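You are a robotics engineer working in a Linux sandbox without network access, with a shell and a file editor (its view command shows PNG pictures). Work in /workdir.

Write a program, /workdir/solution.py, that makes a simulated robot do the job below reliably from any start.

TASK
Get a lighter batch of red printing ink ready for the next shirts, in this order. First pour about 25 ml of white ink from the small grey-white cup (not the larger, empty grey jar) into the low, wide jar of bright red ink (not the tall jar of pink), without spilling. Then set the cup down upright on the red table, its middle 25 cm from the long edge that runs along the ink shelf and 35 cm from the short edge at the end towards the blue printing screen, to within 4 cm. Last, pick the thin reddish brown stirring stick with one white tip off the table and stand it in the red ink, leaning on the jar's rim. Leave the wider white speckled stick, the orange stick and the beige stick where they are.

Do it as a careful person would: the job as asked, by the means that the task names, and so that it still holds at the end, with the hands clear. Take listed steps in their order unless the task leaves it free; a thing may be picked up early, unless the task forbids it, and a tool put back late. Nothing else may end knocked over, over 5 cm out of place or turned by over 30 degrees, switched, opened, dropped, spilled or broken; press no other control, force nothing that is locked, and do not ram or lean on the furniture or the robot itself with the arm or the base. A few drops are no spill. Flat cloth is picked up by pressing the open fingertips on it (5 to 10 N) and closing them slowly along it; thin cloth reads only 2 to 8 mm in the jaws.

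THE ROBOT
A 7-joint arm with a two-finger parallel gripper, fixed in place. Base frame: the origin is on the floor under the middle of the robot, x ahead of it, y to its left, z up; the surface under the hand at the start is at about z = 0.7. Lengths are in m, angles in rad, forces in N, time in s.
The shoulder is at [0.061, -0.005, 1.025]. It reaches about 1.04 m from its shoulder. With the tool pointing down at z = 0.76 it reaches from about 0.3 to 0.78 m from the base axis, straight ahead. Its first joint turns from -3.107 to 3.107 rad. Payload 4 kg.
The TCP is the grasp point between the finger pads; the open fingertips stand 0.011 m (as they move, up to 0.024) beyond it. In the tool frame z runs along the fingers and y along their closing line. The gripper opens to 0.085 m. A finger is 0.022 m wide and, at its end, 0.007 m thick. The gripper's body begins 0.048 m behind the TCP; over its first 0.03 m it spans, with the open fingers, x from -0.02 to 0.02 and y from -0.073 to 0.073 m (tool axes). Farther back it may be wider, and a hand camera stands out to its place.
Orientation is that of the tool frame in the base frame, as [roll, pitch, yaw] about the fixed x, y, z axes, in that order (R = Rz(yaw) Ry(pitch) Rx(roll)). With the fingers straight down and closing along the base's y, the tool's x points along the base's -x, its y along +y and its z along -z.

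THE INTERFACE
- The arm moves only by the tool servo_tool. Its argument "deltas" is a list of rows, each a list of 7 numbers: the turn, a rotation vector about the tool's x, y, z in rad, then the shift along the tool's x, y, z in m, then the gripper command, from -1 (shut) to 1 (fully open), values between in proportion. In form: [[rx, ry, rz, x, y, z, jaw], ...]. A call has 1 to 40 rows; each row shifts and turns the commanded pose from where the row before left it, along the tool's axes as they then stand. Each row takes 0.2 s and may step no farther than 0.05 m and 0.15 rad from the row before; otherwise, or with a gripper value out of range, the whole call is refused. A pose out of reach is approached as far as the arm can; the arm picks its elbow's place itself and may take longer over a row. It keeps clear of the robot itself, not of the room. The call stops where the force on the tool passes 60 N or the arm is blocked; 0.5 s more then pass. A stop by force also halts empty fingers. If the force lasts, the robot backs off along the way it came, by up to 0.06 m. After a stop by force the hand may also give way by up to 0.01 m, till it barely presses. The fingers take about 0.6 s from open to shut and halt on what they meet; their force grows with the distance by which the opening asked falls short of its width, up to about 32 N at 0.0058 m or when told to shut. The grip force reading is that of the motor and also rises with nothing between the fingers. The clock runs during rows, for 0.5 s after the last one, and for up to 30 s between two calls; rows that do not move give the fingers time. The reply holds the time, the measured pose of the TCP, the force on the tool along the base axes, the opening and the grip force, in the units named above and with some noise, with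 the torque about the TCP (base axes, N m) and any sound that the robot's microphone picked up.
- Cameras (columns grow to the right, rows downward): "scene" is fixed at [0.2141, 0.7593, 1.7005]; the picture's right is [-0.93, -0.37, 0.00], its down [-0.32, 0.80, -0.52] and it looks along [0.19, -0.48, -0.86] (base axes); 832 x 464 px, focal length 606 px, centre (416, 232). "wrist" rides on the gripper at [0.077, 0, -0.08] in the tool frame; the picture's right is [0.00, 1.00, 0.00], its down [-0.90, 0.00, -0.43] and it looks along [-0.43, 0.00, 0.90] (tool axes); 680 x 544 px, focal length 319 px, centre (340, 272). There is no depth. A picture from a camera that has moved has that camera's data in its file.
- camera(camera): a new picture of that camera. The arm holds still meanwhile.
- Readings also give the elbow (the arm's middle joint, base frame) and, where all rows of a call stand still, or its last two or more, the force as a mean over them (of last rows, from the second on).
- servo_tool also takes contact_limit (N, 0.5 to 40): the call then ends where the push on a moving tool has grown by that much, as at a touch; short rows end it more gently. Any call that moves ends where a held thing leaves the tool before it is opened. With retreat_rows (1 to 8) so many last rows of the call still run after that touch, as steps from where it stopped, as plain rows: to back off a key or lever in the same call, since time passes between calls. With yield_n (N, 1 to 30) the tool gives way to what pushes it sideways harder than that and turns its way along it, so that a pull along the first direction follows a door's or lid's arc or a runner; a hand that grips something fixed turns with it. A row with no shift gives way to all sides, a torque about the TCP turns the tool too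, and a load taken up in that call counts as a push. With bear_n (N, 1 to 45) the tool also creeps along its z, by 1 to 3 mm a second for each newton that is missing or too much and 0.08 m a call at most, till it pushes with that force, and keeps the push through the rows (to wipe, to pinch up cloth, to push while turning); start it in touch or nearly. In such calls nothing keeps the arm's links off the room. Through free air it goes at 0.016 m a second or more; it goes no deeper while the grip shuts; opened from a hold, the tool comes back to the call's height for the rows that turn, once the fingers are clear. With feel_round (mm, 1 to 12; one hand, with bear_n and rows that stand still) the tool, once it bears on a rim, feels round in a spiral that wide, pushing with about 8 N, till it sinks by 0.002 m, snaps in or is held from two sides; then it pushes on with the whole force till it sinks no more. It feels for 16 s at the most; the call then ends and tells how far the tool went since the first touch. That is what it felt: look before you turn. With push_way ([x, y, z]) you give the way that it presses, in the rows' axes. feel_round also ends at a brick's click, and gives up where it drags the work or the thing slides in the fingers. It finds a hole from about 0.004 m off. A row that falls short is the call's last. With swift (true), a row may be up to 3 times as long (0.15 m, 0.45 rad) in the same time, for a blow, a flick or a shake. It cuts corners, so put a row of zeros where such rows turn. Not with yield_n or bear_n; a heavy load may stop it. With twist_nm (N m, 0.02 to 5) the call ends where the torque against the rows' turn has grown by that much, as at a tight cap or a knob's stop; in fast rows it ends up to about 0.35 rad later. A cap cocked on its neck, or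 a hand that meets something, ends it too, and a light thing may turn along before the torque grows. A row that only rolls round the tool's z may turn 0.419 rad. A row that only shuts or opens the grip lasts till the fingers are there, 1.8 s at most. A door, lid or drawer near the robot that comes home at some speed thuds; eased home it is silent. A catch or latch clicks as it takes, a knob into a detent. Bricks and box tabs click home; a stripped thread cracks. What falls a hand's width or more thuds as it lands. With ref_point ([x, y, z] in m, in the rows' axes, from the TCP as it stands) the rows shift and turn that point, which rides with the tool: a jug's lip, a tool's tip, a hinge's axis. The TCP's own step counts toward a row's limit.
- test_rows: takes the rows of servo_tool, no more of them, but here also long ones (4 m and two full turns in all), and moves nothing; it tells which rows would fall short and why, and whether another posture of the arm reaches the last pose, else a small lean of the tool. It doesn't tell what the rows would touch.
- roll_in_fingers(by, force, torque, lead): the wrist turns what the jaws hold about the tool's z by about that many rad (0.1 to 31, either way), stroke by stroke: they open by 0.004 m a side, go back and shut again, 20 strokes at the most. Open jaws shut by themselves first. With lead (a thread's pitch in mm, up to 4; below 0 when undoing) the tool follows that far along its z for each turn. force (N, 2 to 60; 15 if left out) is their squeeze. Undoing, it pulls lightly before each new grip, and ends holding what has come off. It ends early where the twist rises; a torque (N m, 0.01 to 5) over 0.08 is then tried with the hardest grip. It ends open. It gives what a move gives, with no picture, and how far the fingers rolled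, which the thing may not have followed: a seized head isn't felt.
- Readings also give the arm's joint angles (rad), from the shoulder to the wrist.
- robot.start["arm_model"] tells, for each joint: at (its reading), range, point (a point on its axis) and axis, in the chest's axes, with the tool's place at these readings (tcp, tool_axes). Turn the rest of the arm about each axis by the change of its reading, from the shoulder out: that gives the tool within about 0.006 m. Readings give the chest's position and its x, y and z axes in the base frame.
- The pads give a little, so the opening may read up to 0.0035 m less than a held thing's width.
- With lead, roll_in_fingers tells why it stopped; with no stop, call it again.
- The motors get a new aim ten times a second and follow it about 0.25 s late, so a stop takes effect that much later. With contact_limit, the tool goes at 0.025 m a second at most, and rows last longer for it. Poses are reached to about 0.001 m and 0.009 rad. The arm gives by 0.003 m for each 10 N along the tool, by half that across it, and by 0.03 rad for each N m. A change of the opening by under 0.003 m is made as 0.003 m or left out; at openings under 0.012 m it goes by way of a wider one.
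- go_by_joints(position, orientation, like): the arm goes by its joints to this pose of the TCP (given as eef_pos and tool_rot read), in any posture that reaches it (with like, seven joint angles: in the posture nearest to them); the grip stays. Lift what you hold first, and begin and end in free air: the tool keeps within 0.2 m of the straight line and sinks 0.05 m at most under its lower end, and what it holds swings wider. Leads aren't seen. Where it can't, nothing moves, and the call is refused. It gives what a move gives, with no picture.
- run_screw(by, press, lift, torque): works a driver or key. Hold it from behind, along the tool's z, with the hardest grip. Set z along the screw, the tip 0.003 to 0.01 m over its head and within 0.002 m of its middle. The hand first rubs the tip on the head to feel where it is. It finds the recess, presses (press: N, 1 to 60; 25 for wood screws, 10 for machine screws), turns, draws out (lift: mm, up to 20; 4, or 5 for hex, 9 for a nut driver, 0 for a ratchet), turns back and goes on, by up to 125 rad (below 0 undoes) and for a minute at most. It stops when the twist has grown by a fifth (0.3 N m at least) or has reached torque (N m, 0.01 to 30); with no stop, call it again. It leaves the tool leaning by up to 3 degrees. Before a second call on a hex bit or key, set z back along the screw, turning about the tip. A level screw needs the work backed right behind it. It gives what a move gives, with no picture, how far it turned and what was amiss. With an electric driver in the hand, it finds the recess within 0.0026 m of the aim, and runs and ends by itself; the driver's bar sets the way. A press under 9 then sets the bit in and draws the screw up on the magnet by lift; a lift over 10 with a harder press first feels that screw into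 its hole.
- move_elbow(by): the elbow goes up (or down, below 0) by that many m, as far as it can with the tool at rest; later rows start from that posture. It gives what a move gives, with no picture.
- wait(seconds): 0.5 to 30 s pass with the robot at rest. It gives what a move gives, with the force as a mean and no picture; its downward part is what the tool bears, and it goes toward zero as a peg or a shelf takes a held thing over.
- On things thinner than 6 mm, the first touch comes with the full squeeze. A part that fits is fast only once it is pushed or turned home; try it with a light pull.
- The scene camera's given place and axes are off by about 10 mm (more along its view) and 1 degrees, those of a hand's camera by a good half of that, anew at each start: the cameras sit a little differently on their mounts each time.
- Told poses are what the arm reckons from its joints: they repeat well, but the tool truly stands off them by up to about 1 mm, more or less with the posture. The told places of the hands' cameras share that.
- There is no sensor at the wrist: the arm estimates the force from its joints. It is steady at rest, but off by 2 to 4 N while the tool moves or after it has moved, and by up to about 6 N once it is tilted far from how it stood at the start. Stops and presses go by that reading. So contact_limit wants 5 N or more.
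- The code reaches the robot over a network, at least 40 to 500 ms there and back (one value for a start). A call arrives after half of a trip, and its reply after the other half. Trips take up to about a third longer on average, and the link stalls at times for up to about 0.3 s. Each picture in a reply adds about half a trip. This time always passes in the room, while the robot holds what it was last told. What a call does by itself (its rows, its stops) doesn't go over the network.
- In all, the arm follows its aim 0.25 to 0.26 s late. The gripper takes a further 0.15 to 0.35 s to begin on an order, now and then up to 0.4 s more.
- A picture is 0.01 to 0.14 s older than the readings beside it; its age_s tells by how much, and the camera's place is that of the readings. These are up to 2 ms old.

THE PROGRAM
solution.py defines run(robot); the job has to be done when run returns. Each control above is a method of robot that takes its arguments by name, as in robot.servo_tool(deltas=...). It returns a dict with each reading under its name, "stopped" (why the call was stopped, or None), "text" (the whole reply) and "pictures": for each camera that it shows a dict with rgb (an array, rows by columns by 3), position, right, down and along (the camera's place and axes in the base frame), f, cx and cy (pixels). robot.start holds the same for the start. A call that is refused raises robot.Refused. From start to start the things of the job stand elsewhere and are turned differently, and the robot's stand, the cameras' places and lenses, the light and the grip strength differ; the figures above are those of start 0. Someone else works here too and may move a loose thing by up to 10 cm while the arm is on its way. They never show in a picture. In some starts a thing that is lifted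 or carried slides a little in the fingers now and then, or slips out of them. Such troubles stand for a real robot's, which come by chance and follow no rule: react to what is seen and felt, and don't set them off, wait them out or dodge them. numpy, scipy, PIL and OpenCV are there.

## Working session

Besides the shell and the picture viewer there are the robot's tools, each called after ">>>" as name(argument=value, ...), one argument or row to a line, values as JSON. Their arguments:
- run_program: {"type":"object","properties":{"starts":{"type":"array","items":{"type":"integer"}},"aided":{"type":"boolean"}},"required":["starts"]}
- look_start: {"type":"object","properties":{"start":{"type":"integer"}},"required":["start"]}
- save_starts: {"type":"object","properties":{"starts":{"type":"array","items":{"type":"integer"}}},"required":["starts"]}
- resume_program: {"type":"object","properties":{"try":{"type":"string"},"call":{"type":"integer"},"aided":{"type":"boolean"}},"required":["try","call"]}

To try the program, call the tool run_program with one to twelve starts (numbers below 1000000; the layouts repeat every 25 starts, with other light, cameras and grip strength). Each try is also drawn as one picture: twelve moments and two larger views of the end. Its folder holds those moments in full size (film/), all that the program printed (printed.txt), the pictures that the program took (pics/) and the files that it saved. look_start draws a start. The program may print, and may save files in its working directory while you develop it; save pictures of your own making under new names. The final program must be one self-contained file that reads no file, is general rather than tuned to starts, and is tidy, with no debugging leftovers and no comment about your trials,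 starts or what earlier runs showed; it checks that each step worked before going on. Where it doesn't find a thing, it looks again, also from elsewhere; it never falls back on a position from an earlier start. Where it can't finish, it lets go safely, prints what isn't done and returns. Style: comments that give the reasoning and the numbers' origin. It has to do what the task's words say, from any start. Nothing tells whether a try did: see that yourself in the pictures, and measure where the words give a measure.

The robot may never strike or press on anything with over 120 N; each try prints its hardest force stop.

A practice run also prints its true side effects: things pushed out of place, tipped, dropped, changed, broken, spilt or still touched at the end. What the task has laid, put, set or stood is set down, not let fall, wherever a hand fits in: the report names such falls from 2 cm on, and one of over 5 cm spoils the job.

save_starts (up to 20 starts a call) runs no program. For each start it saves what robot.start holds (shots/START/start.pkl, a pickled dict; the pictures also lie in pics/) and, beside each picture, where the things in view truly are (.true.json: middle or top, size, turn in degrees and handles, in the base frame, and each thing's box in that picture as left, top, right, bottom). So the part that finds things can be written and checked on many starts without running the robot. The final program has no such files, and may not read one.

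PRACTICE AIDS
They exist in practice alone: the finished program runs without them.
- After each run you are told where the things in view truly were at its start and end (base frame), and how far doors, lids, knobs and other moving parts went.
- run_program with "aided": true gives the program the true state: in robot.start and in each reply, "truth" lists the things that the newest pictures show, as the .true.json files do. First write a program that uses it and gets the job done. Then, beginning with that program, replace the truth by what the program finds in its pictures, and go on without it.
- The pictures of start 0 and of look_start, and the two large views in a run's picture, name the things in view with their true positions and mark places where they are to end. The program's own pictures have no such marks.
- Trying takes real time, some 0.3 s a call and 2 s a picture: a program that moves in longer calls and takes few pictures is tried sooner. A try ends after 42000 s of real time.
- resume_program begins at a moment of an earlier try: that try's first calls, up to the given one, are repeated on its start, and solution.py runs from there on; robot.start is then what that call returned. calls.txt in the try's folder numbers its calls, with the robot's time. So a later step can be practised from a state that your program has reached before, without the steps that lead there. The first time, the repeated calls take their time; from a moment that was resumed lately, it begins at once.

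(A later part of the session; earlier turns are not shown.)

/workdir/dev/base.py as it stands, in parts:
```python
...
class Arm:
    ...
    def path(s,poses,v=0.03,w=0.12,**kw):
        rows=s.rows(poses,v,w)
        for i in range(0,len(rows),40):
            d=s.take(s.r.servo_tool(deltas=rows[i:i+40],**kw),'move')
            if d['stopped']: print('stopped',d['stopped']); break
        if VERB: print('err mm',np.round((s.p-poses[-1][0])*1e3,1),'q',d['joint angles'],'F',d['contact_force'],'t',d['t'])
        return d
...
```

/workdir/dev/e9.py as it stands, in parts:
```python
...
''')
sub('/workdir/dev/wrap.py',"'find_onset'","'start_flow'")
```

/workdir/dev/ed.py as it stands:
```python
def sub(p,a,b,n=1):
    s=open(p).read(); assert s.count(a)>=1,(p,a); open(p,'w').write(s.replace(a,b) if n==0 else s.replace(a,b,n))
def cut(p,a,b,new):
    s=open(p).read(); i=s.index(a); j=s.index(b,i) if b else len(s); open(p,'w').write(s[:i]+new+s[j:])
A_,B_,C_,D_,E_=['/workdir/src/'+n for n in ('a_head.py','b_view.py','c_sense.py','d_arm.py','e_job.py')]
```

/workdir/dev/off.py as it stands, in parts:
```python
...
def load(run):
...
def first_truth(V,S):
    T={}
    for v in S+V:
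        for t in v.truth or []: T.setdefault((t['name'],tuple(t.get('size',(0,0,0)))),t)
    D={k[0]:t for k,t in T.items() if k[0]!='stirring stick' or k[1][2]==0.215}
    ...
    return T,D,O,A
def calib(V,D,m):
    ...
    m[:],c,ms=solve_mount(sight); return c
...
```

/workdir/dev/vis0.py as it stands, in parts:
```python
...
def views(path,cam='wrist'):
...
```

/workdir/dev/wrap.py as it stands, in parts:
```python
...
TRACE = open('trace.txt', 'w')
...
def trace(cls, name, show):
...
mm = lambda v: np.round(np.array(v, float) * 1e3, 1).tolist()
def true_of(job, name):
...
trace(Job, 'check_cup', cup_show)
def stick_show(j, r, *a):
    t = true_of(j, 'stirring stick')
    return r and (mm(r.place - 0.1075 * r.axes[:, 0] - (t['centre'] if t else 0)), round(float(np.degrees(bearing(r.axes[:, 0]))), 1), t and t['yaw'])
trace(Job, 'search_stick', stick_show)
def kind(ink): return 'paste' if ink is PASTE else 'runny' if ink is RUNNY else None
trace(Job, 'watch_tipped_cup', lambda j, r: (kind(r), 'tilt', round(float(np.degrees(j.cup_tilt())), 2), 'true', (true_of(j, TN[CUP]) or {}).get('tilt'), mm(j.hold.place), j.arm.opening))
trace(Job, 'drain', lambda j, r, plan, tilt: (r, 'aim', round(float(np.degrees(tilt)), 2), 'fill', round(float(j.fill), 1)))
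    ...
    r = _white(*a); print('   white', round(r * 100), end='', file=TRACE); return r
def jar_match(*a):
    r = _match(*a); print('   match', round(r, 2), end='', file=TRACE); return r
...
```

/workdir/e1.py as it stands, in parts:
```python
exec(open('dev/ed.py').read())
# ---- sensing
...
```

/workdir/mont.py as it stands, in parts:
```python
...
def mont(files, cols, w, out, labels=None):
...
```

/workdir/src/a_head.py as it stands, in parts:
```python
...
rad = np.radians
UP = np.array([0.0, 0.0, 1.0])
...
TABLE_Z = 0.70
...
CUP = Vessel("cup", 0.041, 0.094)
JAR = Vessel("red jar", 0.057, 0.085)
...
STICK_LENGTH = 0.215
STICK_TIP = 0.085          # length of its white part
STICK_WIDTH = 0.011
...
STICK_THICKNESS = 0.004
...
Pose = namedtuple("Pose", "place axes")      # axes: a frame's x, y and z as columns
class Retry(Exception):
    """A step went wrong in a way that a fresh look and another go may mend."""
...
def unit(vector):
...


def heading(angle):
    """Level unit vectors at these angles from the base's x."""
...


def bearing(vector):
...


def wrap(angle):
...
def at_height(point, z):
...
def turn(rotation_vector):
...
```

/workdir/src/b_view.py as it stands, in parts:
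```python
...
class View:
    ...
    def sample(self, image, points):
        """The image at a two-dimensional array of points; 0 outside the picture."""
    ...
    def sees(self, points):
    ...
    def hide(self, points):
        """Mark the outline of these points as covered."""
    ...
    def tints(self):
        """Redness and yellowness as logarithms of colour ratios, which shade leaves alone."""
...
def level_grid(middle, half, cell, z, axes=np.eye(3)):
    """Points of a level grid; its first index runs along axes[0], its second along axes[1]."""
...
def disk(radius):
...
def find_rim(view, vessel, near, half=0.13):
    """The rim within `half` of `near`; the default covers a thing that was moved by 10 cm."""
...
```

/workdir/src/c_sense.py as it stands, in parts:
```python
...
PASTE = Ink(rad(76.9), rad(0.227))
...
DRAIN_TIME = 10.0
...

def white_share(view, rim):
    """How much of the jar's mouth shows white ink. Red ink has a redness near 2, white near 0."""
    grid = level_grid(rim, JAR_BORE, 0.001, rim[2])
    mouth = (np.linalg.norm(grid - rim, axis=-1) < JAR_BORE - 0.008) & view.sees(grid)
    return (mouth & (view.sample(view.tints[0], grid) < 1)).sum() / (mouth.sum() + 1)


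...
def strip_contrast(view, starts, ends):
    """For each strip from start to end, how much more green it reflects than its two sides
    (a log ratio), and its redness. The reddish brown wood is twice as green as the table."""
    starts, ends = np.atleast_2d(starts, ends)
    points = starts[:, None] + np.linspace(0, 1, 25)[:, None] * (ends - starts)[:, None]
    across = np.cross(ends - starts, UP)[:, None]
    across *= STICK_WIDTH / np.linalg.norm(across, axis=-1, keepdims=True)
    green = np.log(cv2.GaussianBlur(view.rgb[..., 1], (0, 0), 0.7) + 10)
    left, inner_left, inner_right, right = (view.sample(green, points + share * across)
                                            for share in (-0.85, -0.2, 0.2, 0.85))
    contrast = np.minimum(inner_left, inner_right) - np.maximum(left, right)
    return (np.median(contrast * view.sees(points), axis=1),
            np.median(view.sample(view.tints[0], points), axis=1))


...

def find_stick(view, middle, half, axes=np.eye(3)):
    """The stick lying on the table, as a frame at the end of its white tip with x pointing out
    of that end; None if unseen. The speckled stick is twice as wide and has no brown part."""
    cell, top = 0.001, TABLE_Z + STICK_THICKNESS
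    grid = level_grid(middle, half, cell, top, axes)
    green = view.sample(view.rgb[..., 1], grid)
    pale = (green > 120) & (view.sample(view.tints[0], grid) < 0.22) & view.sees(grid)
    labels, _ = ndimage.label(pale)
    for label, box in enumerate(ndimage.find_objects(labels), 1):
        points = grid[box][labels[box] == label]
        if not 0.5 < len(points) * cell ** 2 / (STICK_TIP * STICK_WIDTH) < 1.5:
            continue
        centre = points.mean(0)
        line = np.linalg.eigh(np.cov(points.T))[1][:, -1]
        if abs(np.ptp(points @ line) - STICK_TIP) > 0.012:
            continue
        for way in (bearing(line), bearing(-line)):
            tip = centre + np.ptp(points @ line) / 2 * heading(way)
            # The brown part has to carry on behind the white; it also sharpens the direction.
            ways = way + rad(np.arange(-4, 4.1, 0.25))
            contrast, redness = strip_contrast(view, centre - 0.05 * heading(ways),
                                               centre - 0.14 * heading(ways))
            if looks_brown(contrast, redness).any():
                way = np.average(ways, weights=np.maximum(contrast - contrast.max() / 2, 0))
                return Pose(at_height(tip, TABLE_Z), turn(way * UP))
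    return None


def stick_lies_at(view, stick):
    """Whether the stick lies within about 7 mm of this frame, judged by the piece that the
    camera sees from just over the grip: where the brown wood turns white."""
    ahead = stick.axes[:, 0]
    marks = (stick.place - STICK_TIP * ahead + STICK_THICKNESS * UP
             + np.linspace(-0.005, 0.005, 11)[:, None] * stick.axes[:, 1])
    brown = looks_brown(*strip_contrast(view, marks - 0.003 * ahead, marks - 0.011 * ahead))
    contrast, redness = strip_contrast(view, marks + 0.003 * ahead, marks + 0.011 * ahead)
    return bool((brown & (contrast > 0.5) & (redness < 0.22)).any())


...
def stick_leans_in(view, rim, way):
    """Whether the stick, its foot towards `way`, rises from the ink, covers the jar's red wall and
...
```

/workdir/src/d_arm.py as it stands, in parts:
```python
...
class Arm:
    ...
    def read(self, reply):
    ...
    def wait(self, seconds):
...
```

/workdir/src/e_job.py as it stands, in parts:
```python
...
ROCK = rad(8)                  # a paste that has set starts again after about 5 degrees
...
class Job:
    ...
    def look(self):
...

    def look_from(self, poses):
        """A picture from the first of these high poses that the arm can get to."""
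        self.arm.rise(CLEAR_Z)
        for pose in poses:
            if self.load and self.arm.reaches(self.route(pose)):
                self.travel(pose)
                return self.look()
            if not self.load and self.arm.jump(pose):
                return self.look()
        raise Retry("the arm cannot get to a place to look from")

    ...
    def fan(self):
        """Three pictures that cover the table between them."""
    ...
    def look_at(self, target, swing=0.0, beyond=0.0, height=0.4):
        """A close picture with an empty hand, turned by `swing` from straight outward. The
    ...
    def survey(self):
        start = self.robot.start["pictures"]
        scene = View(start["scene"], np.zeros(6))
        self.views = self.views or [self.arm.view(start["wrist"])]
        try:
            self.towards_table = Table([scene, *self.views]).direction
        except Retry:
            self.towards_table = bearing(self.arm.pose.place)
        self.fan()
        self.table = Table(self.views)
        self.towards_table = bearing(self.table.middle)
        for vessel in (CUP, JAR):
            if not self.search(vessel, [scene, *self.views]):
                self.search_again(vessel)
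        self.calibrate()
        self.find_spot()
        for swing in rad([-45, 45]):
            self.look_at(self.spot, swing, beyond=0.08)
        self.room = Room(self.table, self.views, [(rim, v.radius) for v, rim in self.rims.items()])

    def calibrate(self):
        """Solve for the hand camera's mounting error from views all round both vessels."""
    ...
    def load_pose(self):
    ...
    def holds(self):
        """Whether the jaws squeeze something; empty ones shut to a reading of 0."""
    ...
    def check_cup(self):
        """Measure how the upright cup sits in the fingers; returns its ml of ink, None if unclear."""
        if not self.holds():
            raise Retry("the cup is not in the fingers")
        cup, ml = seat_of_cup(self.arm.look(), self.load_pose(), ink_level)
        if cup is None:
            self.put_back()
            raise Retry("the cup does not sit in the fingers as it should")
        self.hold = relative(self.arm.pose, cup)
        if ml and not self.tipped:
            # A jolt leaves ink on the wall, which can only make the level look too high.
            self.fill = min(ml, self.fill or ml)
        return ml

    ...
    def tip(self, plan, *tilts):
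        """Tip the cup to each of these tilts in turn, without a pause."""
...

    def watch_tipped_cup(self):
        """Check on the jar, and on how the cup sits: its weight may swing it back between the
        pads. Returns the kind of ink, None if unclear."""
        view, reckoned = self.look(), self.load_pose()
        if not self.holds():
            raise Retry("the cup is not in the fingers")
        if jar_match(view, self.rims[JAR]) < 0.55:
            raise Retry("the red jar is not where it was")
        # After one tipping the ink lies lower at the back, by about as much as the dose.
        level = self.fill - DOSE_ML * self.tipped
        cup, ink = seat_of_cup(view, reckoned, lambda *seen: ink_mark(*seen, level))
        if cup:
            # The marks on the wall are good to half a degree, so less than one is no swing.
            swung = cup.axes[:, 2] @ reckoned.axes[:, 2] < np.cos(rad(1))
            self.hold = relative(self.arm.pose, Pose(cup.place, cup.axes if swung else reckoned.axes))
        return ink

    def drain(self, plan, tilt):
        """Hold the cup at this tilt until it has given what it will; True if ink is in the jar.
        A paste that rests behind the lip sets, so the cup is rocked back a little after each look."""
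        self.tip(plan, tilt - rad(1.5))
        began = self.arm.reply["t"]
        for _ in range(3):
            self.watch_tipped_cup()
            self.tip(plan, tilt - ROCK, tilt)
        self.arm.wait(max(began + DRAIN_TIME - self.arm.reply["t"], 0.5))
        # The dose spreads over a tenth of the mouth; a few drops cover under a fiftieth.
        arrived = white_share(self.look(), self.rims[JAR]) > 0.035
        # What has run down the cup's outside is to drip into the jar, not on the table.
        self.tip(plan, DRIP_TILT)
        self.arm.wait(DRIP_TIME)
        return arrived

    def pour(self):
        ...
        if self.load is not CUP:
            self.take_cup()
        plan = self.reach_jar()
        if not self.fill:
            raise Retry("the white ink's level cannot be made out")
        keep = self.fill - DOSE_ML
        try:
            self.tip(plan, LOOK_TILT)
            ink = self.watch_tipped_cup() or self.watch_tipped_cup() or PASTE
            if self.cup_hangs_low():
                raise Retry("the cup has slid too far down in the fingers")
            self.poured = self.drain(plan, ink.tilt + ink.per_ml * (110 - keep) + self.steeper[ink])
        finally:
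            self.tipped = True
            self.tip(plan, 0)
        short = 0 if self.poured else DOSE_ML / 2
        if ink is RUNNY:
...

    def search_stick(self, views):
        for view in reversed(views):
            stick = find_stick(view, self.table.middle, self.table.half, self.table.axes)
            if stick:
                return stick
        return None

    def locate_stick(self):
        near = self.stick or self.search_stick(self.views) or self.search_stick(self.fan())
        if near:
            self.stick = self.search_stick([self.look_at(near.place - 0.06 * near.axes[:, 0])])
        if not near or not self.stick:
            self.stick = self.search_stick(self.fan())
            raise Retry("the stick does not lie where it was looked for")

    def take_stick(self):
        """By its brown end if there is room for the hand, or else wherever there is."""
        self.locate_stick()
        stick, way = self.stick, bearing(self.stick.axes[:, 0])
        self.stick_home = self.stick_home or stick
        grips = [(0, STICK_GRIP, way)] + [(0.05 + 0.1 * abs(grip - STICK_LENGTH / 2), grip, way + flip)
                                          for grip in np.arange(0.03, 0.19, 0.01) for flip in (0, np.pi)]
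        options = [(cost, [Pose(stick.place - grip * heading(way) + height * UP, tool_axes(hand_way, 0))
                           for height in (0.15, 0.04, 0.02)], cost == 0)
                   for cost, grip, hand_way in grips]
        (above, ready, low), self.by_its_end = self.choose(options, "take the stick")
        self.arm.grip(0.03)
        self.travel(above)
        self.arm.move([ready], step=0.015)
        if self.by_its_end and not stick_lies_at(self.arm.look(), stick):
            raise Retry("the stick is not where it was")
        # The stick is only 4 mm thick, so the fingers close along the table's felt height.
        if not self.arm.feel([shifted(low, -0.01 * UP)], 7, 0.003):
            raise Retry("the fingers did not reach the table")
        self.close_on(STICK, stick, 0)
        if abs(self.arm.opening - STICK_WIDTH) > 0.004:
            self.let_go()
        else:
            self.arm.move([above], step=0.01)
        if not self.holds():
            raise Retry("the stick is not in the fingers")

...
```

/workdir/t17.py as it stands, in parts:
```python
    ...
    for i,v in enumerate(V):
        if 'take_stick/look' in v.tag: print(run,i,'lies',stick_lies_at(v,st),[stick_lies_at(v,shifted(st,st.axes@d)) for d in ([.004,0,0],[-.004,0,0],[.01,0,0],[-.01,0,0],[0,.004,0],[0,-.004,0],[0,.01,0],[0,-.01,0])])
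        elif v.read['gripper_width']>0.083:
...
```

```bash
cd /workdir && cat > dev/e14.py <<'EOF'
exec(open('dev/ed.py').read())
sub(C_,'''def white_share(view, rim):''','''def ink_runs_over(view, cup):
    """Whether pale ink bulges over the tipped cup's lip, along a third of its lowest 60 degrees."""
    outward = heading(bearing(-UP @ cup.axes) + rad(np.arange(-30, 31, 1.0))) @ cup.axes.T
    return np.mean(view.sample(view.tints[0], cup.place + (CUP.radius + 0.0015) * outward[None]) < 0.45) > 1 / 3


def white_share(view, rim):''')
cut(E_,'    def watch_tipped_cup(self):','        if not self.holds():','''    def watch_tipped_cup(self, view):
        """Check on the jar, and on how the cup sits: its weight may swing it back between the
        pads. Returns the kind of ink, None if unclear."""
        reckoned = self.load_pose()
''')
cut(E_,'    def drain(self, plan, tilt):','        # What has run down','''    def drain(self, plan, tilt):
        """Hold the cup at this tilt until it has given what it will; True if ink was seen to run.
        A paste that rests behind the lip sets, so the cup is rocked back a little after each look."""
        self.tip(plan, tilt - rad(1.5))
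        began, ran = self.arm.reply["t"], False
        for _ in range(3):
            view = self.look()
            self.watch_tipped_cup(view)
            ran |= ink_runs_over(view, self.load_pose())
            self.tip(plan, tilt - ROCK, tilt)
        self.arm.wait(max(began + DRAIN_TIME - self.arm.reply["t"], 0.5))
        # Unless it sinks into the red, the dose spreads over a tenth of the jar's mouth.
        view = self.look()
        ran |= ink_runs_over(view, self.load_pose()) or white_share(view, self.rims[JAR]) > 0.035
''')
sub(E_,'        return arrived\n','        return ran\n')
sub(E_,'ink = self.watch_tipped_cup() or self.watch_tipped_cup() or PASTE','ink = self.watch_tipped_cup(self.look()) or self.watch_tipped_cup(self.look()) or PASTE')
sub('dev/wrap.py',"trace(Job, 'watch_tipped_cup', lambda j, r:","trace(Job, 'watch_tipped_cup', lambda j, r, view:")
sub('dev/wrap.py',"def jar_match(*a):","""_over = ink_runs_over
def ink_runs_over(*a):
    r = _over(*a); print('   over', r, end='', file=TRACE); return r
def jar_match(*a):""")
EOF
python3 dev/e14.py
cat > t87.py <<'EOF'
exec(open('dev/off.py').read())
from mont import mont
ims=[];lab=[]
for run,t0 in (('027_start127',170),('027_start130',280)):
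    V,S,m=load(run); T,D,O,A=first_truth(V,S); calib(V,D,m); n=0
    for v in V:
        st=[t for t in v.truth or [] if t['name']=='stirring stick' and abs(t['size'][2]-0.215)<1e-3]
        if v.read['t']>t0 and st and n<6:
            t=st[0]; n+=1
            a=rad(45.1 if run.endswith('127') else 29+90)
            g=level_grid(np.array(t['centre']),(0.025,0.13),0.0005,t['foot_top_z'][1],heading(a+np.array([np.pi/2,0])))
            im=v.sample(v.rgb,g); 
            gr=np.log(v.sample(v.rgb[...,1],g)+10); rd=v.sample(v.tints[0],g)
            ims+= [im[...,::-1].astype(np.uint8).copy(), cv2.applyColorMap(np.clip((gr-np.median(gr))*200+128,0,255).astype(np.uint8),2), cv2.applyColorMap(np.clip(rd*128,0,255).astype(np.uint8),2)]; lab+=[str(v.read['t']),'','']
mont(ims,3,600,'v/m.png',lab)
EOF
python3 t87.py
```

```text
(no output)
```

View /workdir/v/m.png

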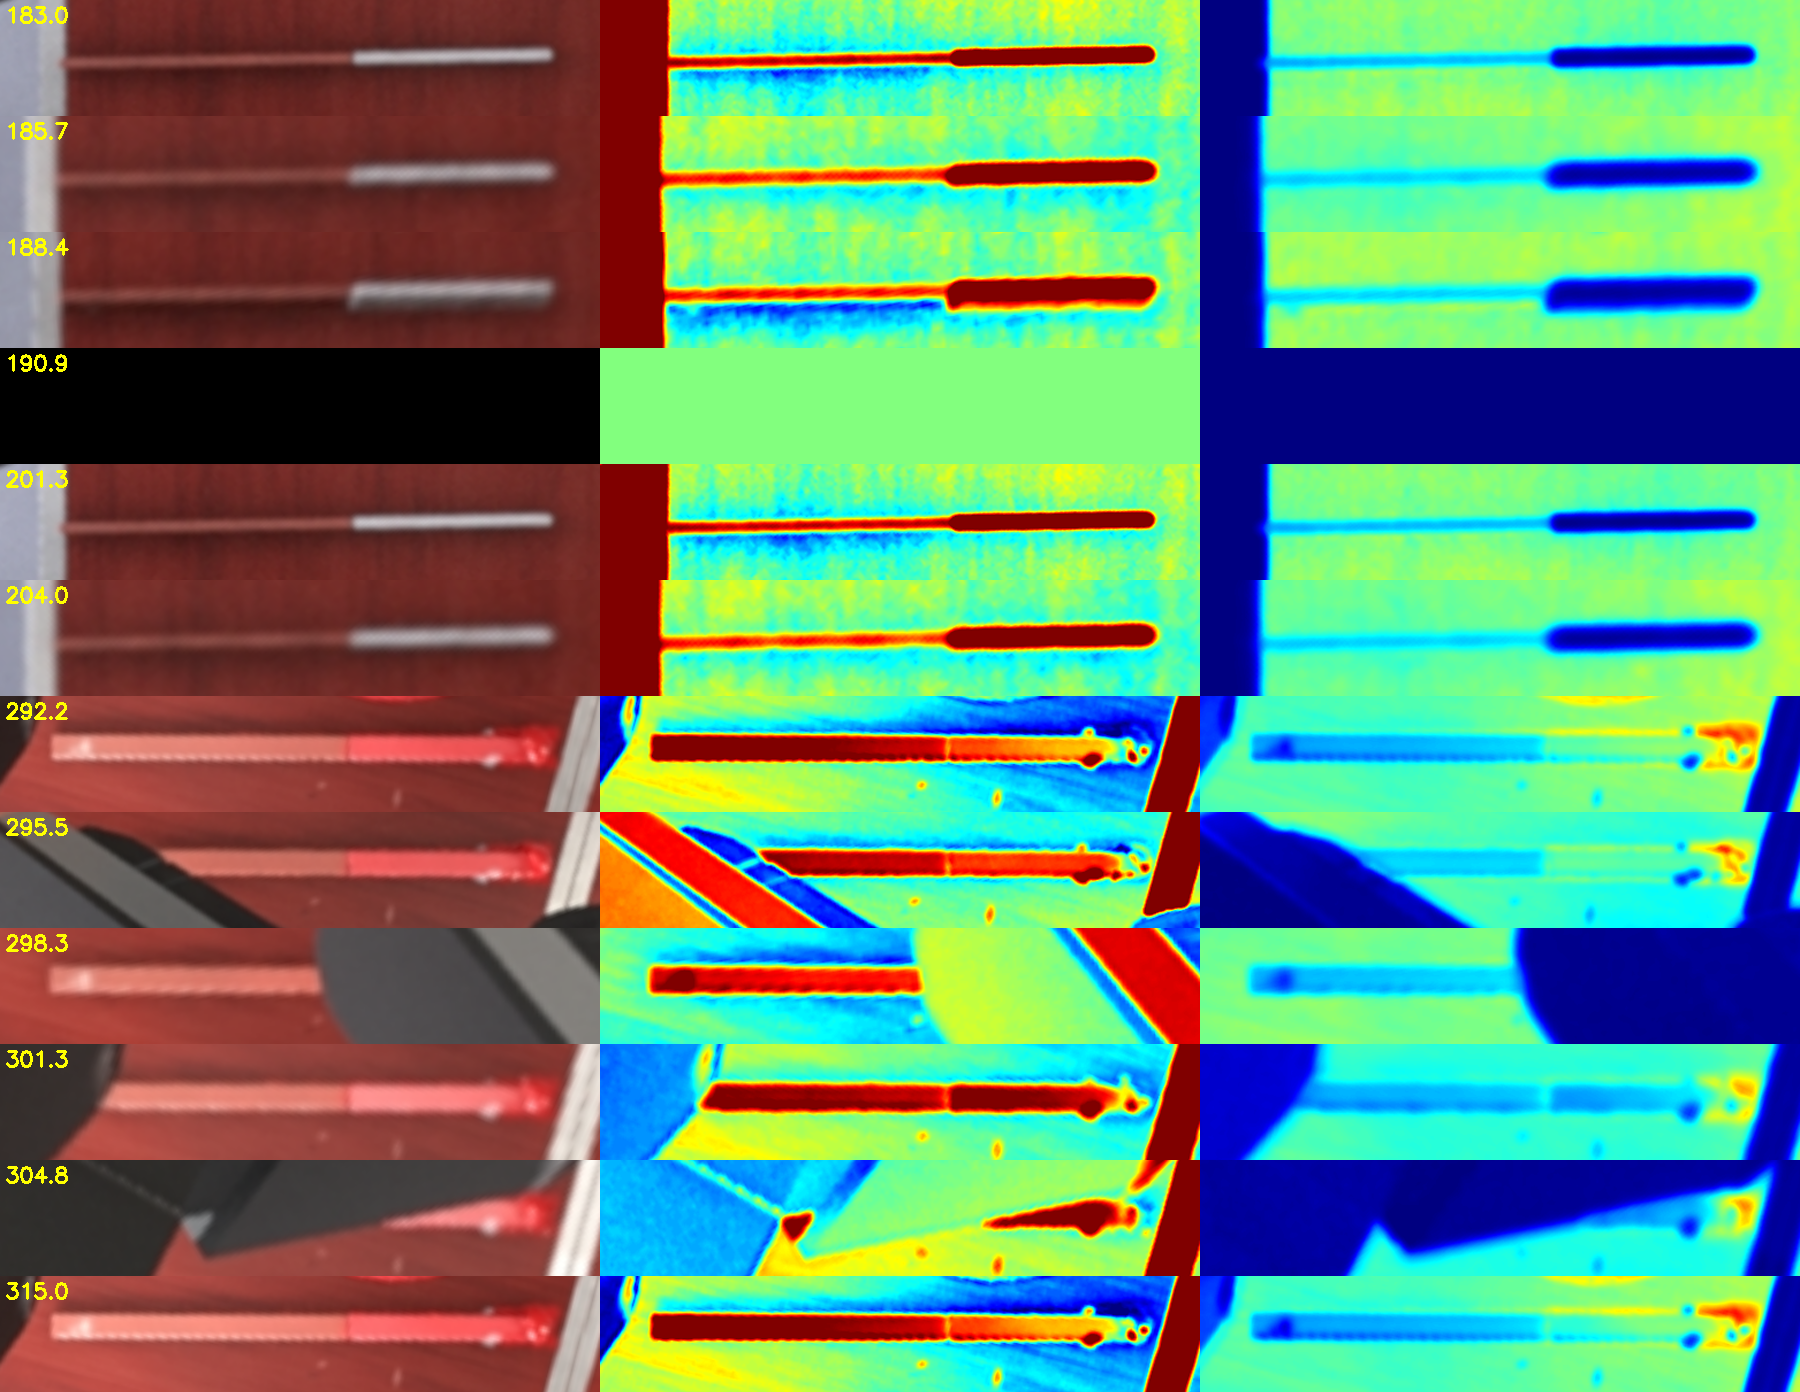

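```bash
cd /workdir && cat > dev/newfind.py <<'EOF'
def find_stick2(view, table, dbg=False):
    cell = 0.002
    grid = level_grid(table.middle, table.half + 0.02, cell, TABLE_Z + STICK_THICKNESS, table.axes)
    green, redness, yellowness = (view.sample(image, grid) for image in (np.log(view.rgb[..., 1] + 10), *view.tints))
    pale = redness < 0.22
    strip = (cv2.morphologyEx(green, cv2.MORPH_TOPHAT, disk(5)) > 0.2) & view.sees(grid)
    wood = strip & (yellowness < 0.4) & ~ndimage.binary_dilation(pale, disk(2))
    tip = (strip & pale & (green > np.log(110))) + wood * (0.7 + 0.1 * redness)
    borders = np.argwhere(strip & ndimage.binary_dilation(wood, disk(3))).astype(np.float32)
    if not len(borders): return None
    angles = rad(np.arange(0, 360, 2.0))
    def along(image, start, end, angle):
        steps = (np.linspace(start, end, 16)[:, None] * [np.cos(angle), np.sin(angle)] / cell).astype(np.float32)
        return cv2.remap(image, np.ascontiguousarray((borders[:, None] + steps)[..., ::-1]), None, cv2.INTER_LINEAR).mean(1)
    wood, tip = wood.astype(np.float32), tip.astype(np.float32)
    scores = np.array([along(wood, STICK_TIP - STICK_LENGTH + 0.002, -0.006, a) + along(tip, 0.002, STICK_TIP - 0.002, a) for a in angles])
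    best = np.unravel_index(scores.argmax(), scores.shape)
    weights = np.maximum(scores - scores.max() + 0.15, 0) * (np.cos(angles - angles[best[0]]) > 0.9)[:, None] * (np.linalg.norm(borders - borders[best[1]], axis=1) < 10)
    ahead = unit(weights.sum(1) @ heading(angles)[:, :2] @ table.axes)
    border = grid[0, 0] + cell * np.average(borders, 0, weights.sum(0)) @ table.axes
    return Pose(at_height(border + STICK_TIP * ahead, TABLE_Z), turn(bearing(ahead) * UP)), scores.max(), len(borders)
EOF
cat > t88.py <<'EOF'
exec(open('dev/off.py').read()); exec(open('dev/newfind.py').read())
from multiprocessing import Pool
class TB: pass
def one(run):
    V,S,m=load(run); T,D,O,A=first_truth(V,S); calib(V,D,m); res=[]
    tb=TB(); tb.middle=at_height(O,0.7); tb.axes=A[:2]; tb.half=np.array([0.61,0.31])
    for i,v in enumerate(V):
        if 'look_from' not in v.tag or (i%2 and v.read['t']<120): continue
        st=[t for t in v.truth or [] if t['name']=='stirring stick' and abs(t['size'][2]-0.215)<1e-3]
        t0=time.process_time(); r=find_stick2(v,tb); dt=time.process_time()-t0
        o=find_stick(v,tb.middle,tb.half,tb.axes)
        def err(p):
            if p is None or not st: return None
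            d=(p.place-0.1075*p.axes[:,0]-st[0]['centre'])@p.axes
            return [round(d[0]*1e3,1),round(d[1]*1e3,1),round((np.degrees(bearing(p.axes[:,0]))-st[0]['yaw']-90+180)%360-180,1)]
        res.append(dict(run=run,i=i,t=v.read['t'],tag=v.tag,score=r and r[1],n=r and r[2],new=r and err(r[0]),old=err(o),oldf=o is not None,z=st and st[0]['centre'][2],dt=dt,pose=r and r[0]))
    return res
runs=[os.path.basename(d) for g in sys.argv[1:] for d in sorted(glob.glob('runs/'+g))]
def safe(r):
    try: return one(r)
    except Exception as e: print(r,repr(e)); return []
with Pool(2) as p: R=sum(p.map(safe,runs),[])
pickle.dump([{k:(tuple(v) if k=='pose' and v else v) for k,v in r.items()} for r in R],open('v/t88.pkl','wb'))
good=lambda e: e is not None and abs(e[0])<15 and abs(e[1])<12
print('n',len(R),'time',np.mean([r['dt'] for r in R]),max(r['dt'] for r in R),'max cand',max(r['n'] or 0 for r in R))
G=[r for r in R if good(r['new'])]; B=[r for r in R if r['score'] and not good(r['new'])]
print('good scores',np.percentile([r['score'] for r in G],[0,5,10,25,50,100]).round(2),len(G)); print('bad',np.percentile([r['score'] for r in B],[50,75,90,95,99,100]).round(2),len(B))
for r in sorted(B,key=lambda r:-r['score'])[:15]: print('BAD',r['run'],r['i'],r['t'],round(r['score'],2),r['new'],r['old'],r['z'],r['pose'].place.round(3))
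for r in R:
    if good(r['old']) and (not good(r['new']) or r['score']<1.6): print('LOST',r['run'],r['i'],r['score'],r['new'],r['old'])
both=[r for r in G if good(r['old']) and r['score']>1.6]
for k in ('new','old'):
    e=np.array([r[k] for r in both]); e[:,2]=(e[:,2]+90)%180-90; print(k,len(e),e.mean(0).round(2),e.std(0).round(2),abs(e).max(0))
print('gained',len([r for r in G if not good(r['old']) and r['score']>1.6]))
for r in R:
    if r['run'] in('027_start127','027_start130') and 180<r['t']<330 and (r['run'][-2:]=='27' and r['t']<210 or r['t']>290 and r['run'][-2:]=='30'): print(r['run'],r['t'],r['score'] and round(r['score'],2),r['new'],r['old'])
EOF
time python3 t88.py '027_*' '022_*'
```

```text
n 324 time 0.1542791743858025 0.37406191299999847 max cand 6094
good scores [1.06 1.24 1.34 1.5  1.91 2.  ] 116
bad [1.13 1.33 1.52 1.75 1.82 1.82] 208
BAD 027_start130 60 386.5 1.82 [np.float64(15.6), np.float64(-2.1), np.float64(0.6)] None 0.702 [0.327 0.449 0.7  ]
BAD 027_start130 45 315.0 1.82 [np.float64(19.7), np.float64(-2.5), np.float64(0.6)] None 0.702 [0.325 0.453 0.7  ]
BAD 027_start130 50 338.5 1.82 [np.float64(15.7), np.float64(-1.9), np.float64(0.6)] None 0.702 [0.327 0.449 0.7  ]
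BAD 027_start130 40 292.2 1.81 [np.float64(15.8), np.float64(-2.0), np.float64(0.3)] None 0.702 [0.327 0.449 0.7  ]
BAD 027_start130 65 412.6 1.81 [np.float64(15.5), np.float64(-2.2), np.float64(0.4)] None 0.702 [0.327 0.449 0.7  ]
BAD 027_start130 55 362.4 1.8 [np.float64(15.7), np.float64(-2.4), np.float64(0.3)] None 0.702 [0.328 0.45  0.7  ]
BAD 027_start130 53 348.7 1.76 [np.float64(25.0), np.float64(-1.2), np.float64(0.6)] None 0.702 [0.322 0.457 0.7  ]
BAD 027_start130 63 398.0 1.76 [np.float64(24.5), np.float64(-1.2), np.float64(0.3)] None 0.702 [0.322 0.457 0.7  ]
BAD 027_start130 58 372.7 1.76 [np.float64(24.8), np.float64(-1.1), np.float64(0.4)] None 0.702 [0.322 0.457 0.7  ]
BAD 027_start130 43 301.3 1.76 [np.float64(25.3), np.float64(-1.1), np.float64(0.5)] None 0.702 [0.322 0.457 0.7  ]
BAD 027_start130 68 423.6 1.76 [np.float64(25.5), np.float64(-1.1), np.float64(0.5)] None 0.702 [0.321 0.457 0.7  ]
BAD 027_start137 38 286.1 1.74 [np.float64(35.8), np.float64(-2.1), np.float64(-177.2)] None 0.776 [0.586 0.325 0.7  ]
BAD 027_start130 48 324.7 1.74 [np.float64(25.6), np.float64(-1.0), np.float64(0.4)] None 0.702 [0.322 0.457 0.7  ]
BAD 027_start152 40 247.2 1.71 [np.float64(-43.6), np.float64(0.1), np.float64(-2.3)] None 0.776 [0.615 0.43  0.7  ]
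BAD 022_start129 32 169.2 1.64 [np.float64(48.5), np.float64(-0.5), np.float64(-175.2)] None 0.776 [0.564 0.568 0.7  ]
LOST 027_start127 37 1.5 [np.float64(-0.3), np.float64(-3.5), np.float64(84.4)] [np.float64(3.8), np.float64(-3.8), np.float64(84.4)]
LOST 027_start130 33 1.5898438 [np.float64(-0.8), np.float64(1.0), np.float64(-1.1)] [np.float64(2.9), np.float64(-1.0), np.float64(-0.2)]
LOST 027_start137 29 1.5 [np.float64(-3.8), np.float64(-1.2), np.float64(0.2)] [np.float64(-1.4), np.float64(-1.1), np.float64(0.2)]
LOST 027_start161 14 1.5878906 [np.float64(-2.7), np.float64(-2.1), np.float64(0.2)] [np.float64(-0.2), np.float64(-2.3), np.float64(0.2)]
LOST 022_start130 32 1.5 [np.float64(-0.9), np.float64(1.7), np.float64(-1.6)] [np.float64(4.8), np.float64(-0.4), np.float64(-0.9)]
LOST 022_start134 28 1.5 [np.float64(-1.5), np.float64(-0.1), np.float64(0.5)] [np.float64(0.5), np.float64(0.4), np.float64(0.2)]
new 62 [-1.93  0.1   0.12] [1.19 1.17 0.22] [4.2 4.8 0.8]
old 62 [0.67 0.01 0.15] [2.15 1.01 0.28] [8.  3.1 0.8]
gained 17
027_start127 183.0 1.94 [np.float64(-0.9), np.float64(0.0), np.float64(84.9)] None
027_start127 185.7 1.97 [np.float64(1.4), np.float64(-0.1), np.float64(84.7)] None
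027_start127 188.4 1.5 [np.float64(-0.1), np.float64(-3.8), np.float64(84.5)] None
027_start127 190.9 1.0 [np.float64(-846.4), np.float64(34.1), np.float64(1.4)] None
027_start127 201.3 1.94 [np.float64(-2.3), np.float64(1.3), np.float64(84.1)] None
027_start127 204.0 1.97 [np.float64(1.0), np.float64(-0.2), np.float64(84.4)] None
027_start127 206.5 1.5 [np.float64(-0.3), np.float64(-3.5), np.float64(84.4)] [np.float64(3.8), np.float64(-3.8), np.float64(84.4)]
027_start127 209.0 0.87 [np.float64(114.0), np.float64(-239.5), np.float64(-169.6)] None
027_start130 292.2 1.81 [np.float64(15.8), np.float64(-2.0), np.float64(0.3)] None
027_start130 295.5 0.72 [np.float64(94.5), np.float64(-102.5), np.float64(-30.4)] None
027_start130 298.3 1.0 [np.float64(111.7), np.float64(108.8), np.float64(-72.0)] None
027_start130 301.3 1.76 [np.float64(25.3), np.float64(-1.1), np.float64(0.5)] None
027_start130 304.8 0.84 [np.float64(415.2), np.float64(-109.6), np.float64(44.8)] None
027_start130 315.0 1.82 [np.float64(19.7), np.float64(-2.5), np.float64(0.6)] None
027_start130 318.9 0.73 [np.float64(-157.1), np.float64(96.1), np.float64(147.2)] None
027_start130 321.7 1.0 [np.float64(107.8), np.float64(108.3), np.float64(-71.4)] None
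027_start130 324.7 1.74 [np.float64(25.6), np.float64(-1.0), np.float64(0.4)] None
027_start130 328.2 1.0 [np.float64(365.7), np.float64(178.5), np.float64(12.3)] None
real	0m46.826s
user	1m26.216s
sys	0m5.776s
```

```bash
cd /workdir && time python3 t88.py '021_*' '023_*' '027_*' '022_*' | head -3; cat > t89.py <<'EOF'
import pickle,numpy as np
R=pickle.load(open('v/t88.pkl','rb'))
good=lambda e: e is not None and abs(e[0])<15 and abs(e[1])<12
f=lambda e: e and [float(x) for x in e]
B=[r for r in R if r['score'] and not good(r['new']) and (not r['z'] or r['z']<0.71) and not (r['run']=='027_start130' and r['t']>280)]
for r in sorted(B,key=lambda r:-r['score'])[:14]: print('BAD',r['run'],r['i'],r['t'],round(r['score'],2),f(r['new']),f(r['old']),r['z'],r['pose'][0].round(3))
C=[r for r in R if good(r['old']) and r['t']>120 and 'look_at' in r['tag']]
print(len(C),np.sort([round(float(r['score']),2) for r in C])[:30])
for r in C:
    if r['score']<1.75: print(r['run'],r['i'],r['t'],r['score'],f(r['new']))
EOF
python3 t89.py
```

```text
n 575 time 0.14642289821217402 0.37528651300000604 max cand 6094
good scores [1.06 1.19 1.31 1.5  1.87 2.  ] 220
bad [1.13 1.31 1.49 1.6  1.81 1.82] 355
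BAD 023_start110 4 18.4 1.6 [-156.2, -346.0, -178.5] None 0.702 [0.329 0.311 0.7  ]
BAD 021_start110 4 17.9 1.56 [-151.3, -347.2, -179.3] None 0.702 [0.328 0.311 0.7  ]
BAD 023_start135 4 17.9 1.55 [-194.0, -334.0, -172.7] None 0.702 [0.335 0.31  0.7  ]
BAD 027_start161 6 31.1 1.53 [-485.7, 258.4, -98.1] None 0.702 [0.525 0.566 0.7  ]
BAD 022_start110 4 17.9 1.52 [-148.6, -348.0, -179.8] None 0.702 [0.328 0.311 0.7  ]
BAD 021_start111 6 25.2 1.5 [-483.7, 258.2, -98.0] None 0.702 [0.526 0.564 0.7  ]
BAD 023_start110 6 27.6 1.48 [-110.8, -350.1, 176.8] None 0.702 [0.315 0.3   0.7  ]
BAD 022_start110 6 27.0 1.48 [-108.1, -350.1, 176.5] None 0.702 [0.314 0.3   0.7  ]
BAD 021_start110 2 9.8 1.47 [-208.9, -335.4, -173.6] None 0.702 [0.347 0.326 0.7  ]
BAD 022_start125 8 34.8 1.46 [-111.3, -360.2, 171.1] None 0.702 [0.337 0.33  0.7  ]
BAD 021_start100 4 19.0 1.46 [158.1, 381.6, -7.6] None 0.702 [0.525 0.501 0.7  ]
BAD 023_start135 6 27.1 1.45 [-163.7, -340.3, -174.6] None 0.702 [0.32  0.297 0.7  ]
BAD 021_start110 6 27.0 1.44 [-117.2, -349.3, 177.8] None 0.702 [0.316 0.3   0.7  ]
BAD 023_start110 2 9.8 1.44 [-210.3, -334.9, -173.4] None 0.702 [0.347 0.325 0.7  ]
79 [1.38 1.41 1.44 1.5  1.5  1.5  1.56 1.59 1.75 1.81 1.88 1.94 1.94 1.94
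 1.94 1.94 1.94 1.94 1.94 1.94 1.94 1.94 1.94 1.94 1.94 1.94 1.94 1.94
 1.94 1.94]
021_start101 29 142.4 1.4128418 [-2.6, -0.4, 0.1]
021_start105 29 137.5 1.375 [-2.6, 1.4, -0.0]
023_start130 28 160.7 1.5625 [-1.2, 0.3, -0.6]
023_start137 28 156.2 1.4375 [-1.4, -1.0, 0.2]
027_start130 33 198.9 1.5898438 [-0.8, 1.0, -1.1]
027_start137 29 158.5 1.5 [-3.8, -1.2, 0.2]
022_start130 32 184.5 1.5 [-0.9, 1.7, -1.6]
022_start134 28 139.7 1.5 [-1.5, -0.1, 0.5]
real	1m20.660s
user	2m28.111s
sys	0m9.530s
```

```bash
cd /workdir && cp src/c_sense.py dev/c_sense_before_template.txt && cat > dev/e15.py <<'EOF'
exec(open('dev/ed.py').read())
cut(C_,'def find_stick(view','def stick_lies_at','''def find_stick(view, table):
    """The stick lying on the table, as a frame at the end of its white tip with x pointing out
    of that end; None if unseen. On its face or on its edge, it is a strip that is greener than
    the table: brown wood, and then a tip that is white, or redder after a dip in the ink."""
    cell = 0.002
    grid = level_grid(table.middle, table.half + 0.02, cell, TABLE_Z + STICK_THICKNESS, table.axes)
    green, redness, yellowness = (view.sample(image, grid) for image in (view.rgb[..., 1], *view.tints))
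    strip = (cv2.morphologyEx(np.log(green + 10), cv2.MORPH_TOPHAT, disk(5)) > 0.2) & view.sees(grid)
    pale = redness < 0.22
    # The orange stick is too yellow for wood; the blurred edge of a pale thing only looks like it.
    wood = 1.0 * (strip & (yellowness < 0.4) & ~ndimage.binary_dilation(pale, disk(2)))
    tip = (strip & pale & (green > 100)) + wood * (0.7 + 0.1 * redness)
    borders = np.argwhere(strip & ndimage.binary_dilation(wood, disk(3)))
    aheads = heading(rad(np.arange(0, 360, 2.0)))[:, :2]

    def share(image, ahead, start, end):
        spots = borders[:, None] + np.linspace(start, end, 16)[:, None] * ahead / cell
        return ndimage.map_coordinates(image, spots.T, order=1).mean(0)

    scores = np.array([share(wood, ahead, -0.006, STICK_TIP - STICK_LENGTH + cell)
                       + share(tip, ahead, cell, STICK_TIP - cell) for ahead in aheads])
    if scores.max(initial=0) < 1.65:       # of 2; an inked tip scores 0.2 less, other things under 1.6
        return None
    # The stick is several cells wide, so its axis is the mean of the fits that are nearly best.
    best = np.unravel_index(scores.argmax(), scores.shape)
    weights = (np.maximum(scores - scores.max() + 0.15, 0) * (aheads @ aheads[best[0]] > 0.9)[:, None]
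               * (np.linalg.norm(borders - borders[best[1]], axis=1) < 10))
    way = bearing(weights.sum(1) @ aheads @ table.axes)
    border = grid[0, 0] + cell * np.average(borders, 0, weights.sum(0)) @ table.axes
    return Pose(at_height(border + STICK_TIP * heading(way), TABLE_Z), turn(way * UP))


''')
sub(C_,"for share in (-0.85, -0.2, 0.2, 0.85))","for share in (-0.85, -0.12, 0.12, 0.85))")
cut(E_,'    def search_stick(self, views):','    def take_stick(self):','''    def search_stick(self, views):
        """Take the stick's place from the first of these pictures that shows it on the table."""
        for view in views:
            view.hide(self.rims[JAR] + JAR.radius * heading(rad(np.arange(0, 360, 15.0))))
            self.stick = find_stick(view, self.table)
            if self.stick:
                return True
        return False

    def roam(self):
        """Pictures of the whole table, then from other sides, in case a finger or a jar hid something."""
        yield from self.fan()
        for swing in rad([-50, 50, 0]):
            for target in (self.rims[JAR], self.spot):
                yield self.look_at(target, swing, beyond=-0.1)

    def locate_stick(self):
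        """A fresh fix on the stick from above; it is searched for if it is not where it last lay."""
        for _ in range(2):
            if not self.stick and not self.search_stick(self.roam()):
                break
            if self.search_stick([self.look_at(self.stick.place - 0.06 * self.stick.axes[:, 0])]):
                return
        raise Retry("the stick does not lie anywhere in view")

''')
sub(E_,'''[(rim, v.radius) for v, rim in self.rims.items()])
''','''[(rim, v.radius) for v, rim in self.rims.items()])
        self.search_stick(self.views[::-1])
''')
sub(E_,'''        if self.by_its_end and not stick_lies_at(self.arm.look(), stick):
''','''        # Once the stick has been at the jar, it may have no white left to go by.
        if self.by_its_end and self.stick_way is None and not stick_lies_at(self.arm.look(), stick):
''')
sub(E_,'''        if abs(self.arm.opening - STICK_WIDTH) > 0.004:
''','''        if not STICK_THICKNESS / 2 < self.arm.opening < STICK_WIDTH + 0.004:
''')
cut('dev/wrap.py',"def stick_show(j, r, *a):","trace(Job, 'search_stick'","""def stick_show(j, r, *a):
    t = true_of(j, 'stirring stick'); r = j.stick
    return r and (mm(r.place - 0.1075 * r.axes[:, 0] - (t['centre'] if t else 0)), round(float(np.degrees(bearing(r.axes[:, 0]))), 1), t and t['yaw'])
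""")
EOF
python3 dev/e15.py; cat > t90.py <<'EOF'
exec(open('dev/off.py').read())
from multiprocessing import Pool
class TB: pass
def one(run):
    V,S,m=load(run); T,D,O,A=first_truth(V,S); c=calib(V,D,m); res=[]
    tb=TB(); tb.middle=at_height(O,0.7); tb.axes=A[:2]; tb.half=np.array([0.61,0.31])
    out=[]
    for i,v in enumerate(V):
        st=[t for t in v.truth or [] if t['name']=='stirring stick' and abs(t['size'][2]-0.215)<1e-3]
        if v.tag.endswith('take_stick/look') and st:
            t=st[0]; p=V[i-1]; t0=time.process_time(); s=find_stick(p,tb); dt=time.process_time()-t0
            out.append(('lies',s and stick_lies_at(v,s), s and np.round((s.place-0.1075*s.axes[:,0]-t['centre'])@s.axes*1e3)[:2].tolist(), round(dt,1)))
        if 'look_at' in v.tag and st and st[0]['centre'][2]>0.76 and v.read['t']>140:
            rim=find_rim(v,JAR,at_height(st[0]['centre'],0.785)); 
            if rim is None: out.append('norim'); continue
            way=bearing(rim.middle-st[0]['centre'])
            r=stick_leans_in(v,rim.middle,way)
            v.hide(rim.middle + JAR.radius * heading(rad(np.arange(0, 360, 15.0))))
            out.append(('leans',r,find_stick(v,tb) is not None))
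    return run,out
runs=[os.path.basename(d) for g in sys.argv[1:] for d in sorted(glob.glob('runs/'+g))]
with Pool(2) as p:
    for r,o in p.imap(one,runs): print(r[1:3],r[9:],str(o).replace("'",''))
EOF
python3 t90.py '022_*' '023_*' '027_*'
```

```text
22 107 [(lies, True, [-2.0, 1.0], 0.4), (lies, True, [-2.0, 0.0], 0.4), (leans, False, False), (leans, False, False), (leans, False, False), (leans, False, False), (leans, False, False), (leans, False, False)]
22 110 [(lies, True, [-2.0, 0.0], 0.5), norim, norim, norim, norim, norim, norim, norim]
22 111 [(lies, True, [-4.0, 0.0], 0.5), (leans, True, False)]
22 125 [(lies, False, [-41.0, 63.0], 0.5), (lies, True, [-3.0, 2.0], 0.4), (leans, True, False)]
22 126 [(lies, True, [-3.0, -1.0], 0.5), (leans, True, False)]
22 127 [(lies, True, [-2.0, 0.0], 0.4), (lies, True, [-1.0, -0.0], 0.3), (leans, True, False)]
22 128 [(lies, True, [-2.0, -0.0], 0.4), (leans, True, False)]
22 129 [(lies, True, [-2.0, -0.0], 0.6), (leans, True, False)]
22 130 [(lies, True, [-0.0, -2.0], 0.4), (leans, True, False)]
22 131 [(lies, True, [-4.0, 0.0], 0.4), (lies, True, [-3.0, 0.0], 0.4)]
22 133 [(lies, True, [-4.0, 1.0], 0.4), (leans, True, False)]
22 134 [(lies, False, [-54.0, -15.0], 0.6), (lies, True, [-2.0, 0.0], 0.6), (lies, True, [-2.0, -1.0], 0.5), (leans, True, False)]
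23 106 [(lies, True, [-2.0, -1.0], 0.4), (leans, True, False)]
23 107 [(lies, True, [-2.0, 1.0], 0.5), (leans, True, False)]
23 108 [(lies, True, [-4.0, -1.0], 0.4), (leans, True, False)]
23 110 [(lies, True, [-1.0, 0.0], 0.5), (leans, True, False)]
23 111 [(lies, True, [-4.0, 0.0], 0.5), (leans, True, False)]
23 127 [(lies, True, [-2.0, 0.0], 0.4), (leans, True, False)]
23 130 [(lies, True, [-1.0, -2.0], 0.4), (leans, True, False)]
23 131 [(lies, True, [-4.0, 0.0], 0.4), (lies, False, [-4.0, 61.0], 0.4), (lies, True, [-4.0, 1.0], 0.4), (leans, True, False)]
23 132 [(lies, False, [-35.0, 75.0], 0.5), (lies, True, [-2.0, -1.0], 0.4), (leans, True, False)]
23 134 [(lies, True, [-1.0, 1.0], 0.7), (lies, True, [-1.0, -0.0], 0.6), (leans, True, False)]
23 135 [(lies, True, [-3.0, -0.0], 0.4), (leans, True, False)]
23 137 [(lies, True, [-4.0, -1.0], 0.5)]
27 127 []
27 130 [(lies, True, [-1.0, -1.0], 0.4)]
27 134 [(lies, True, [-2.0, -1.0], 0.6), (lies, True, [-1.0, -1.0], 0.5), (leans, True, False)]
27 137 [(lies, True, [-3.0, 1.0], 0.4), (lies, True, [-4.0, 1.0], 0.4), (leans, True, False)]
27 152 [(lies, True, [-4.0, 1.0], 0.4), (leans, True, False)]
27 155 [(lies, True, [-1.0, 0.0], 0.4), (leans, True, False)]
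27 159 []
27 161 [(lies, True, [-3.0, -1.0], 0.7), (leans, True, False)]
```

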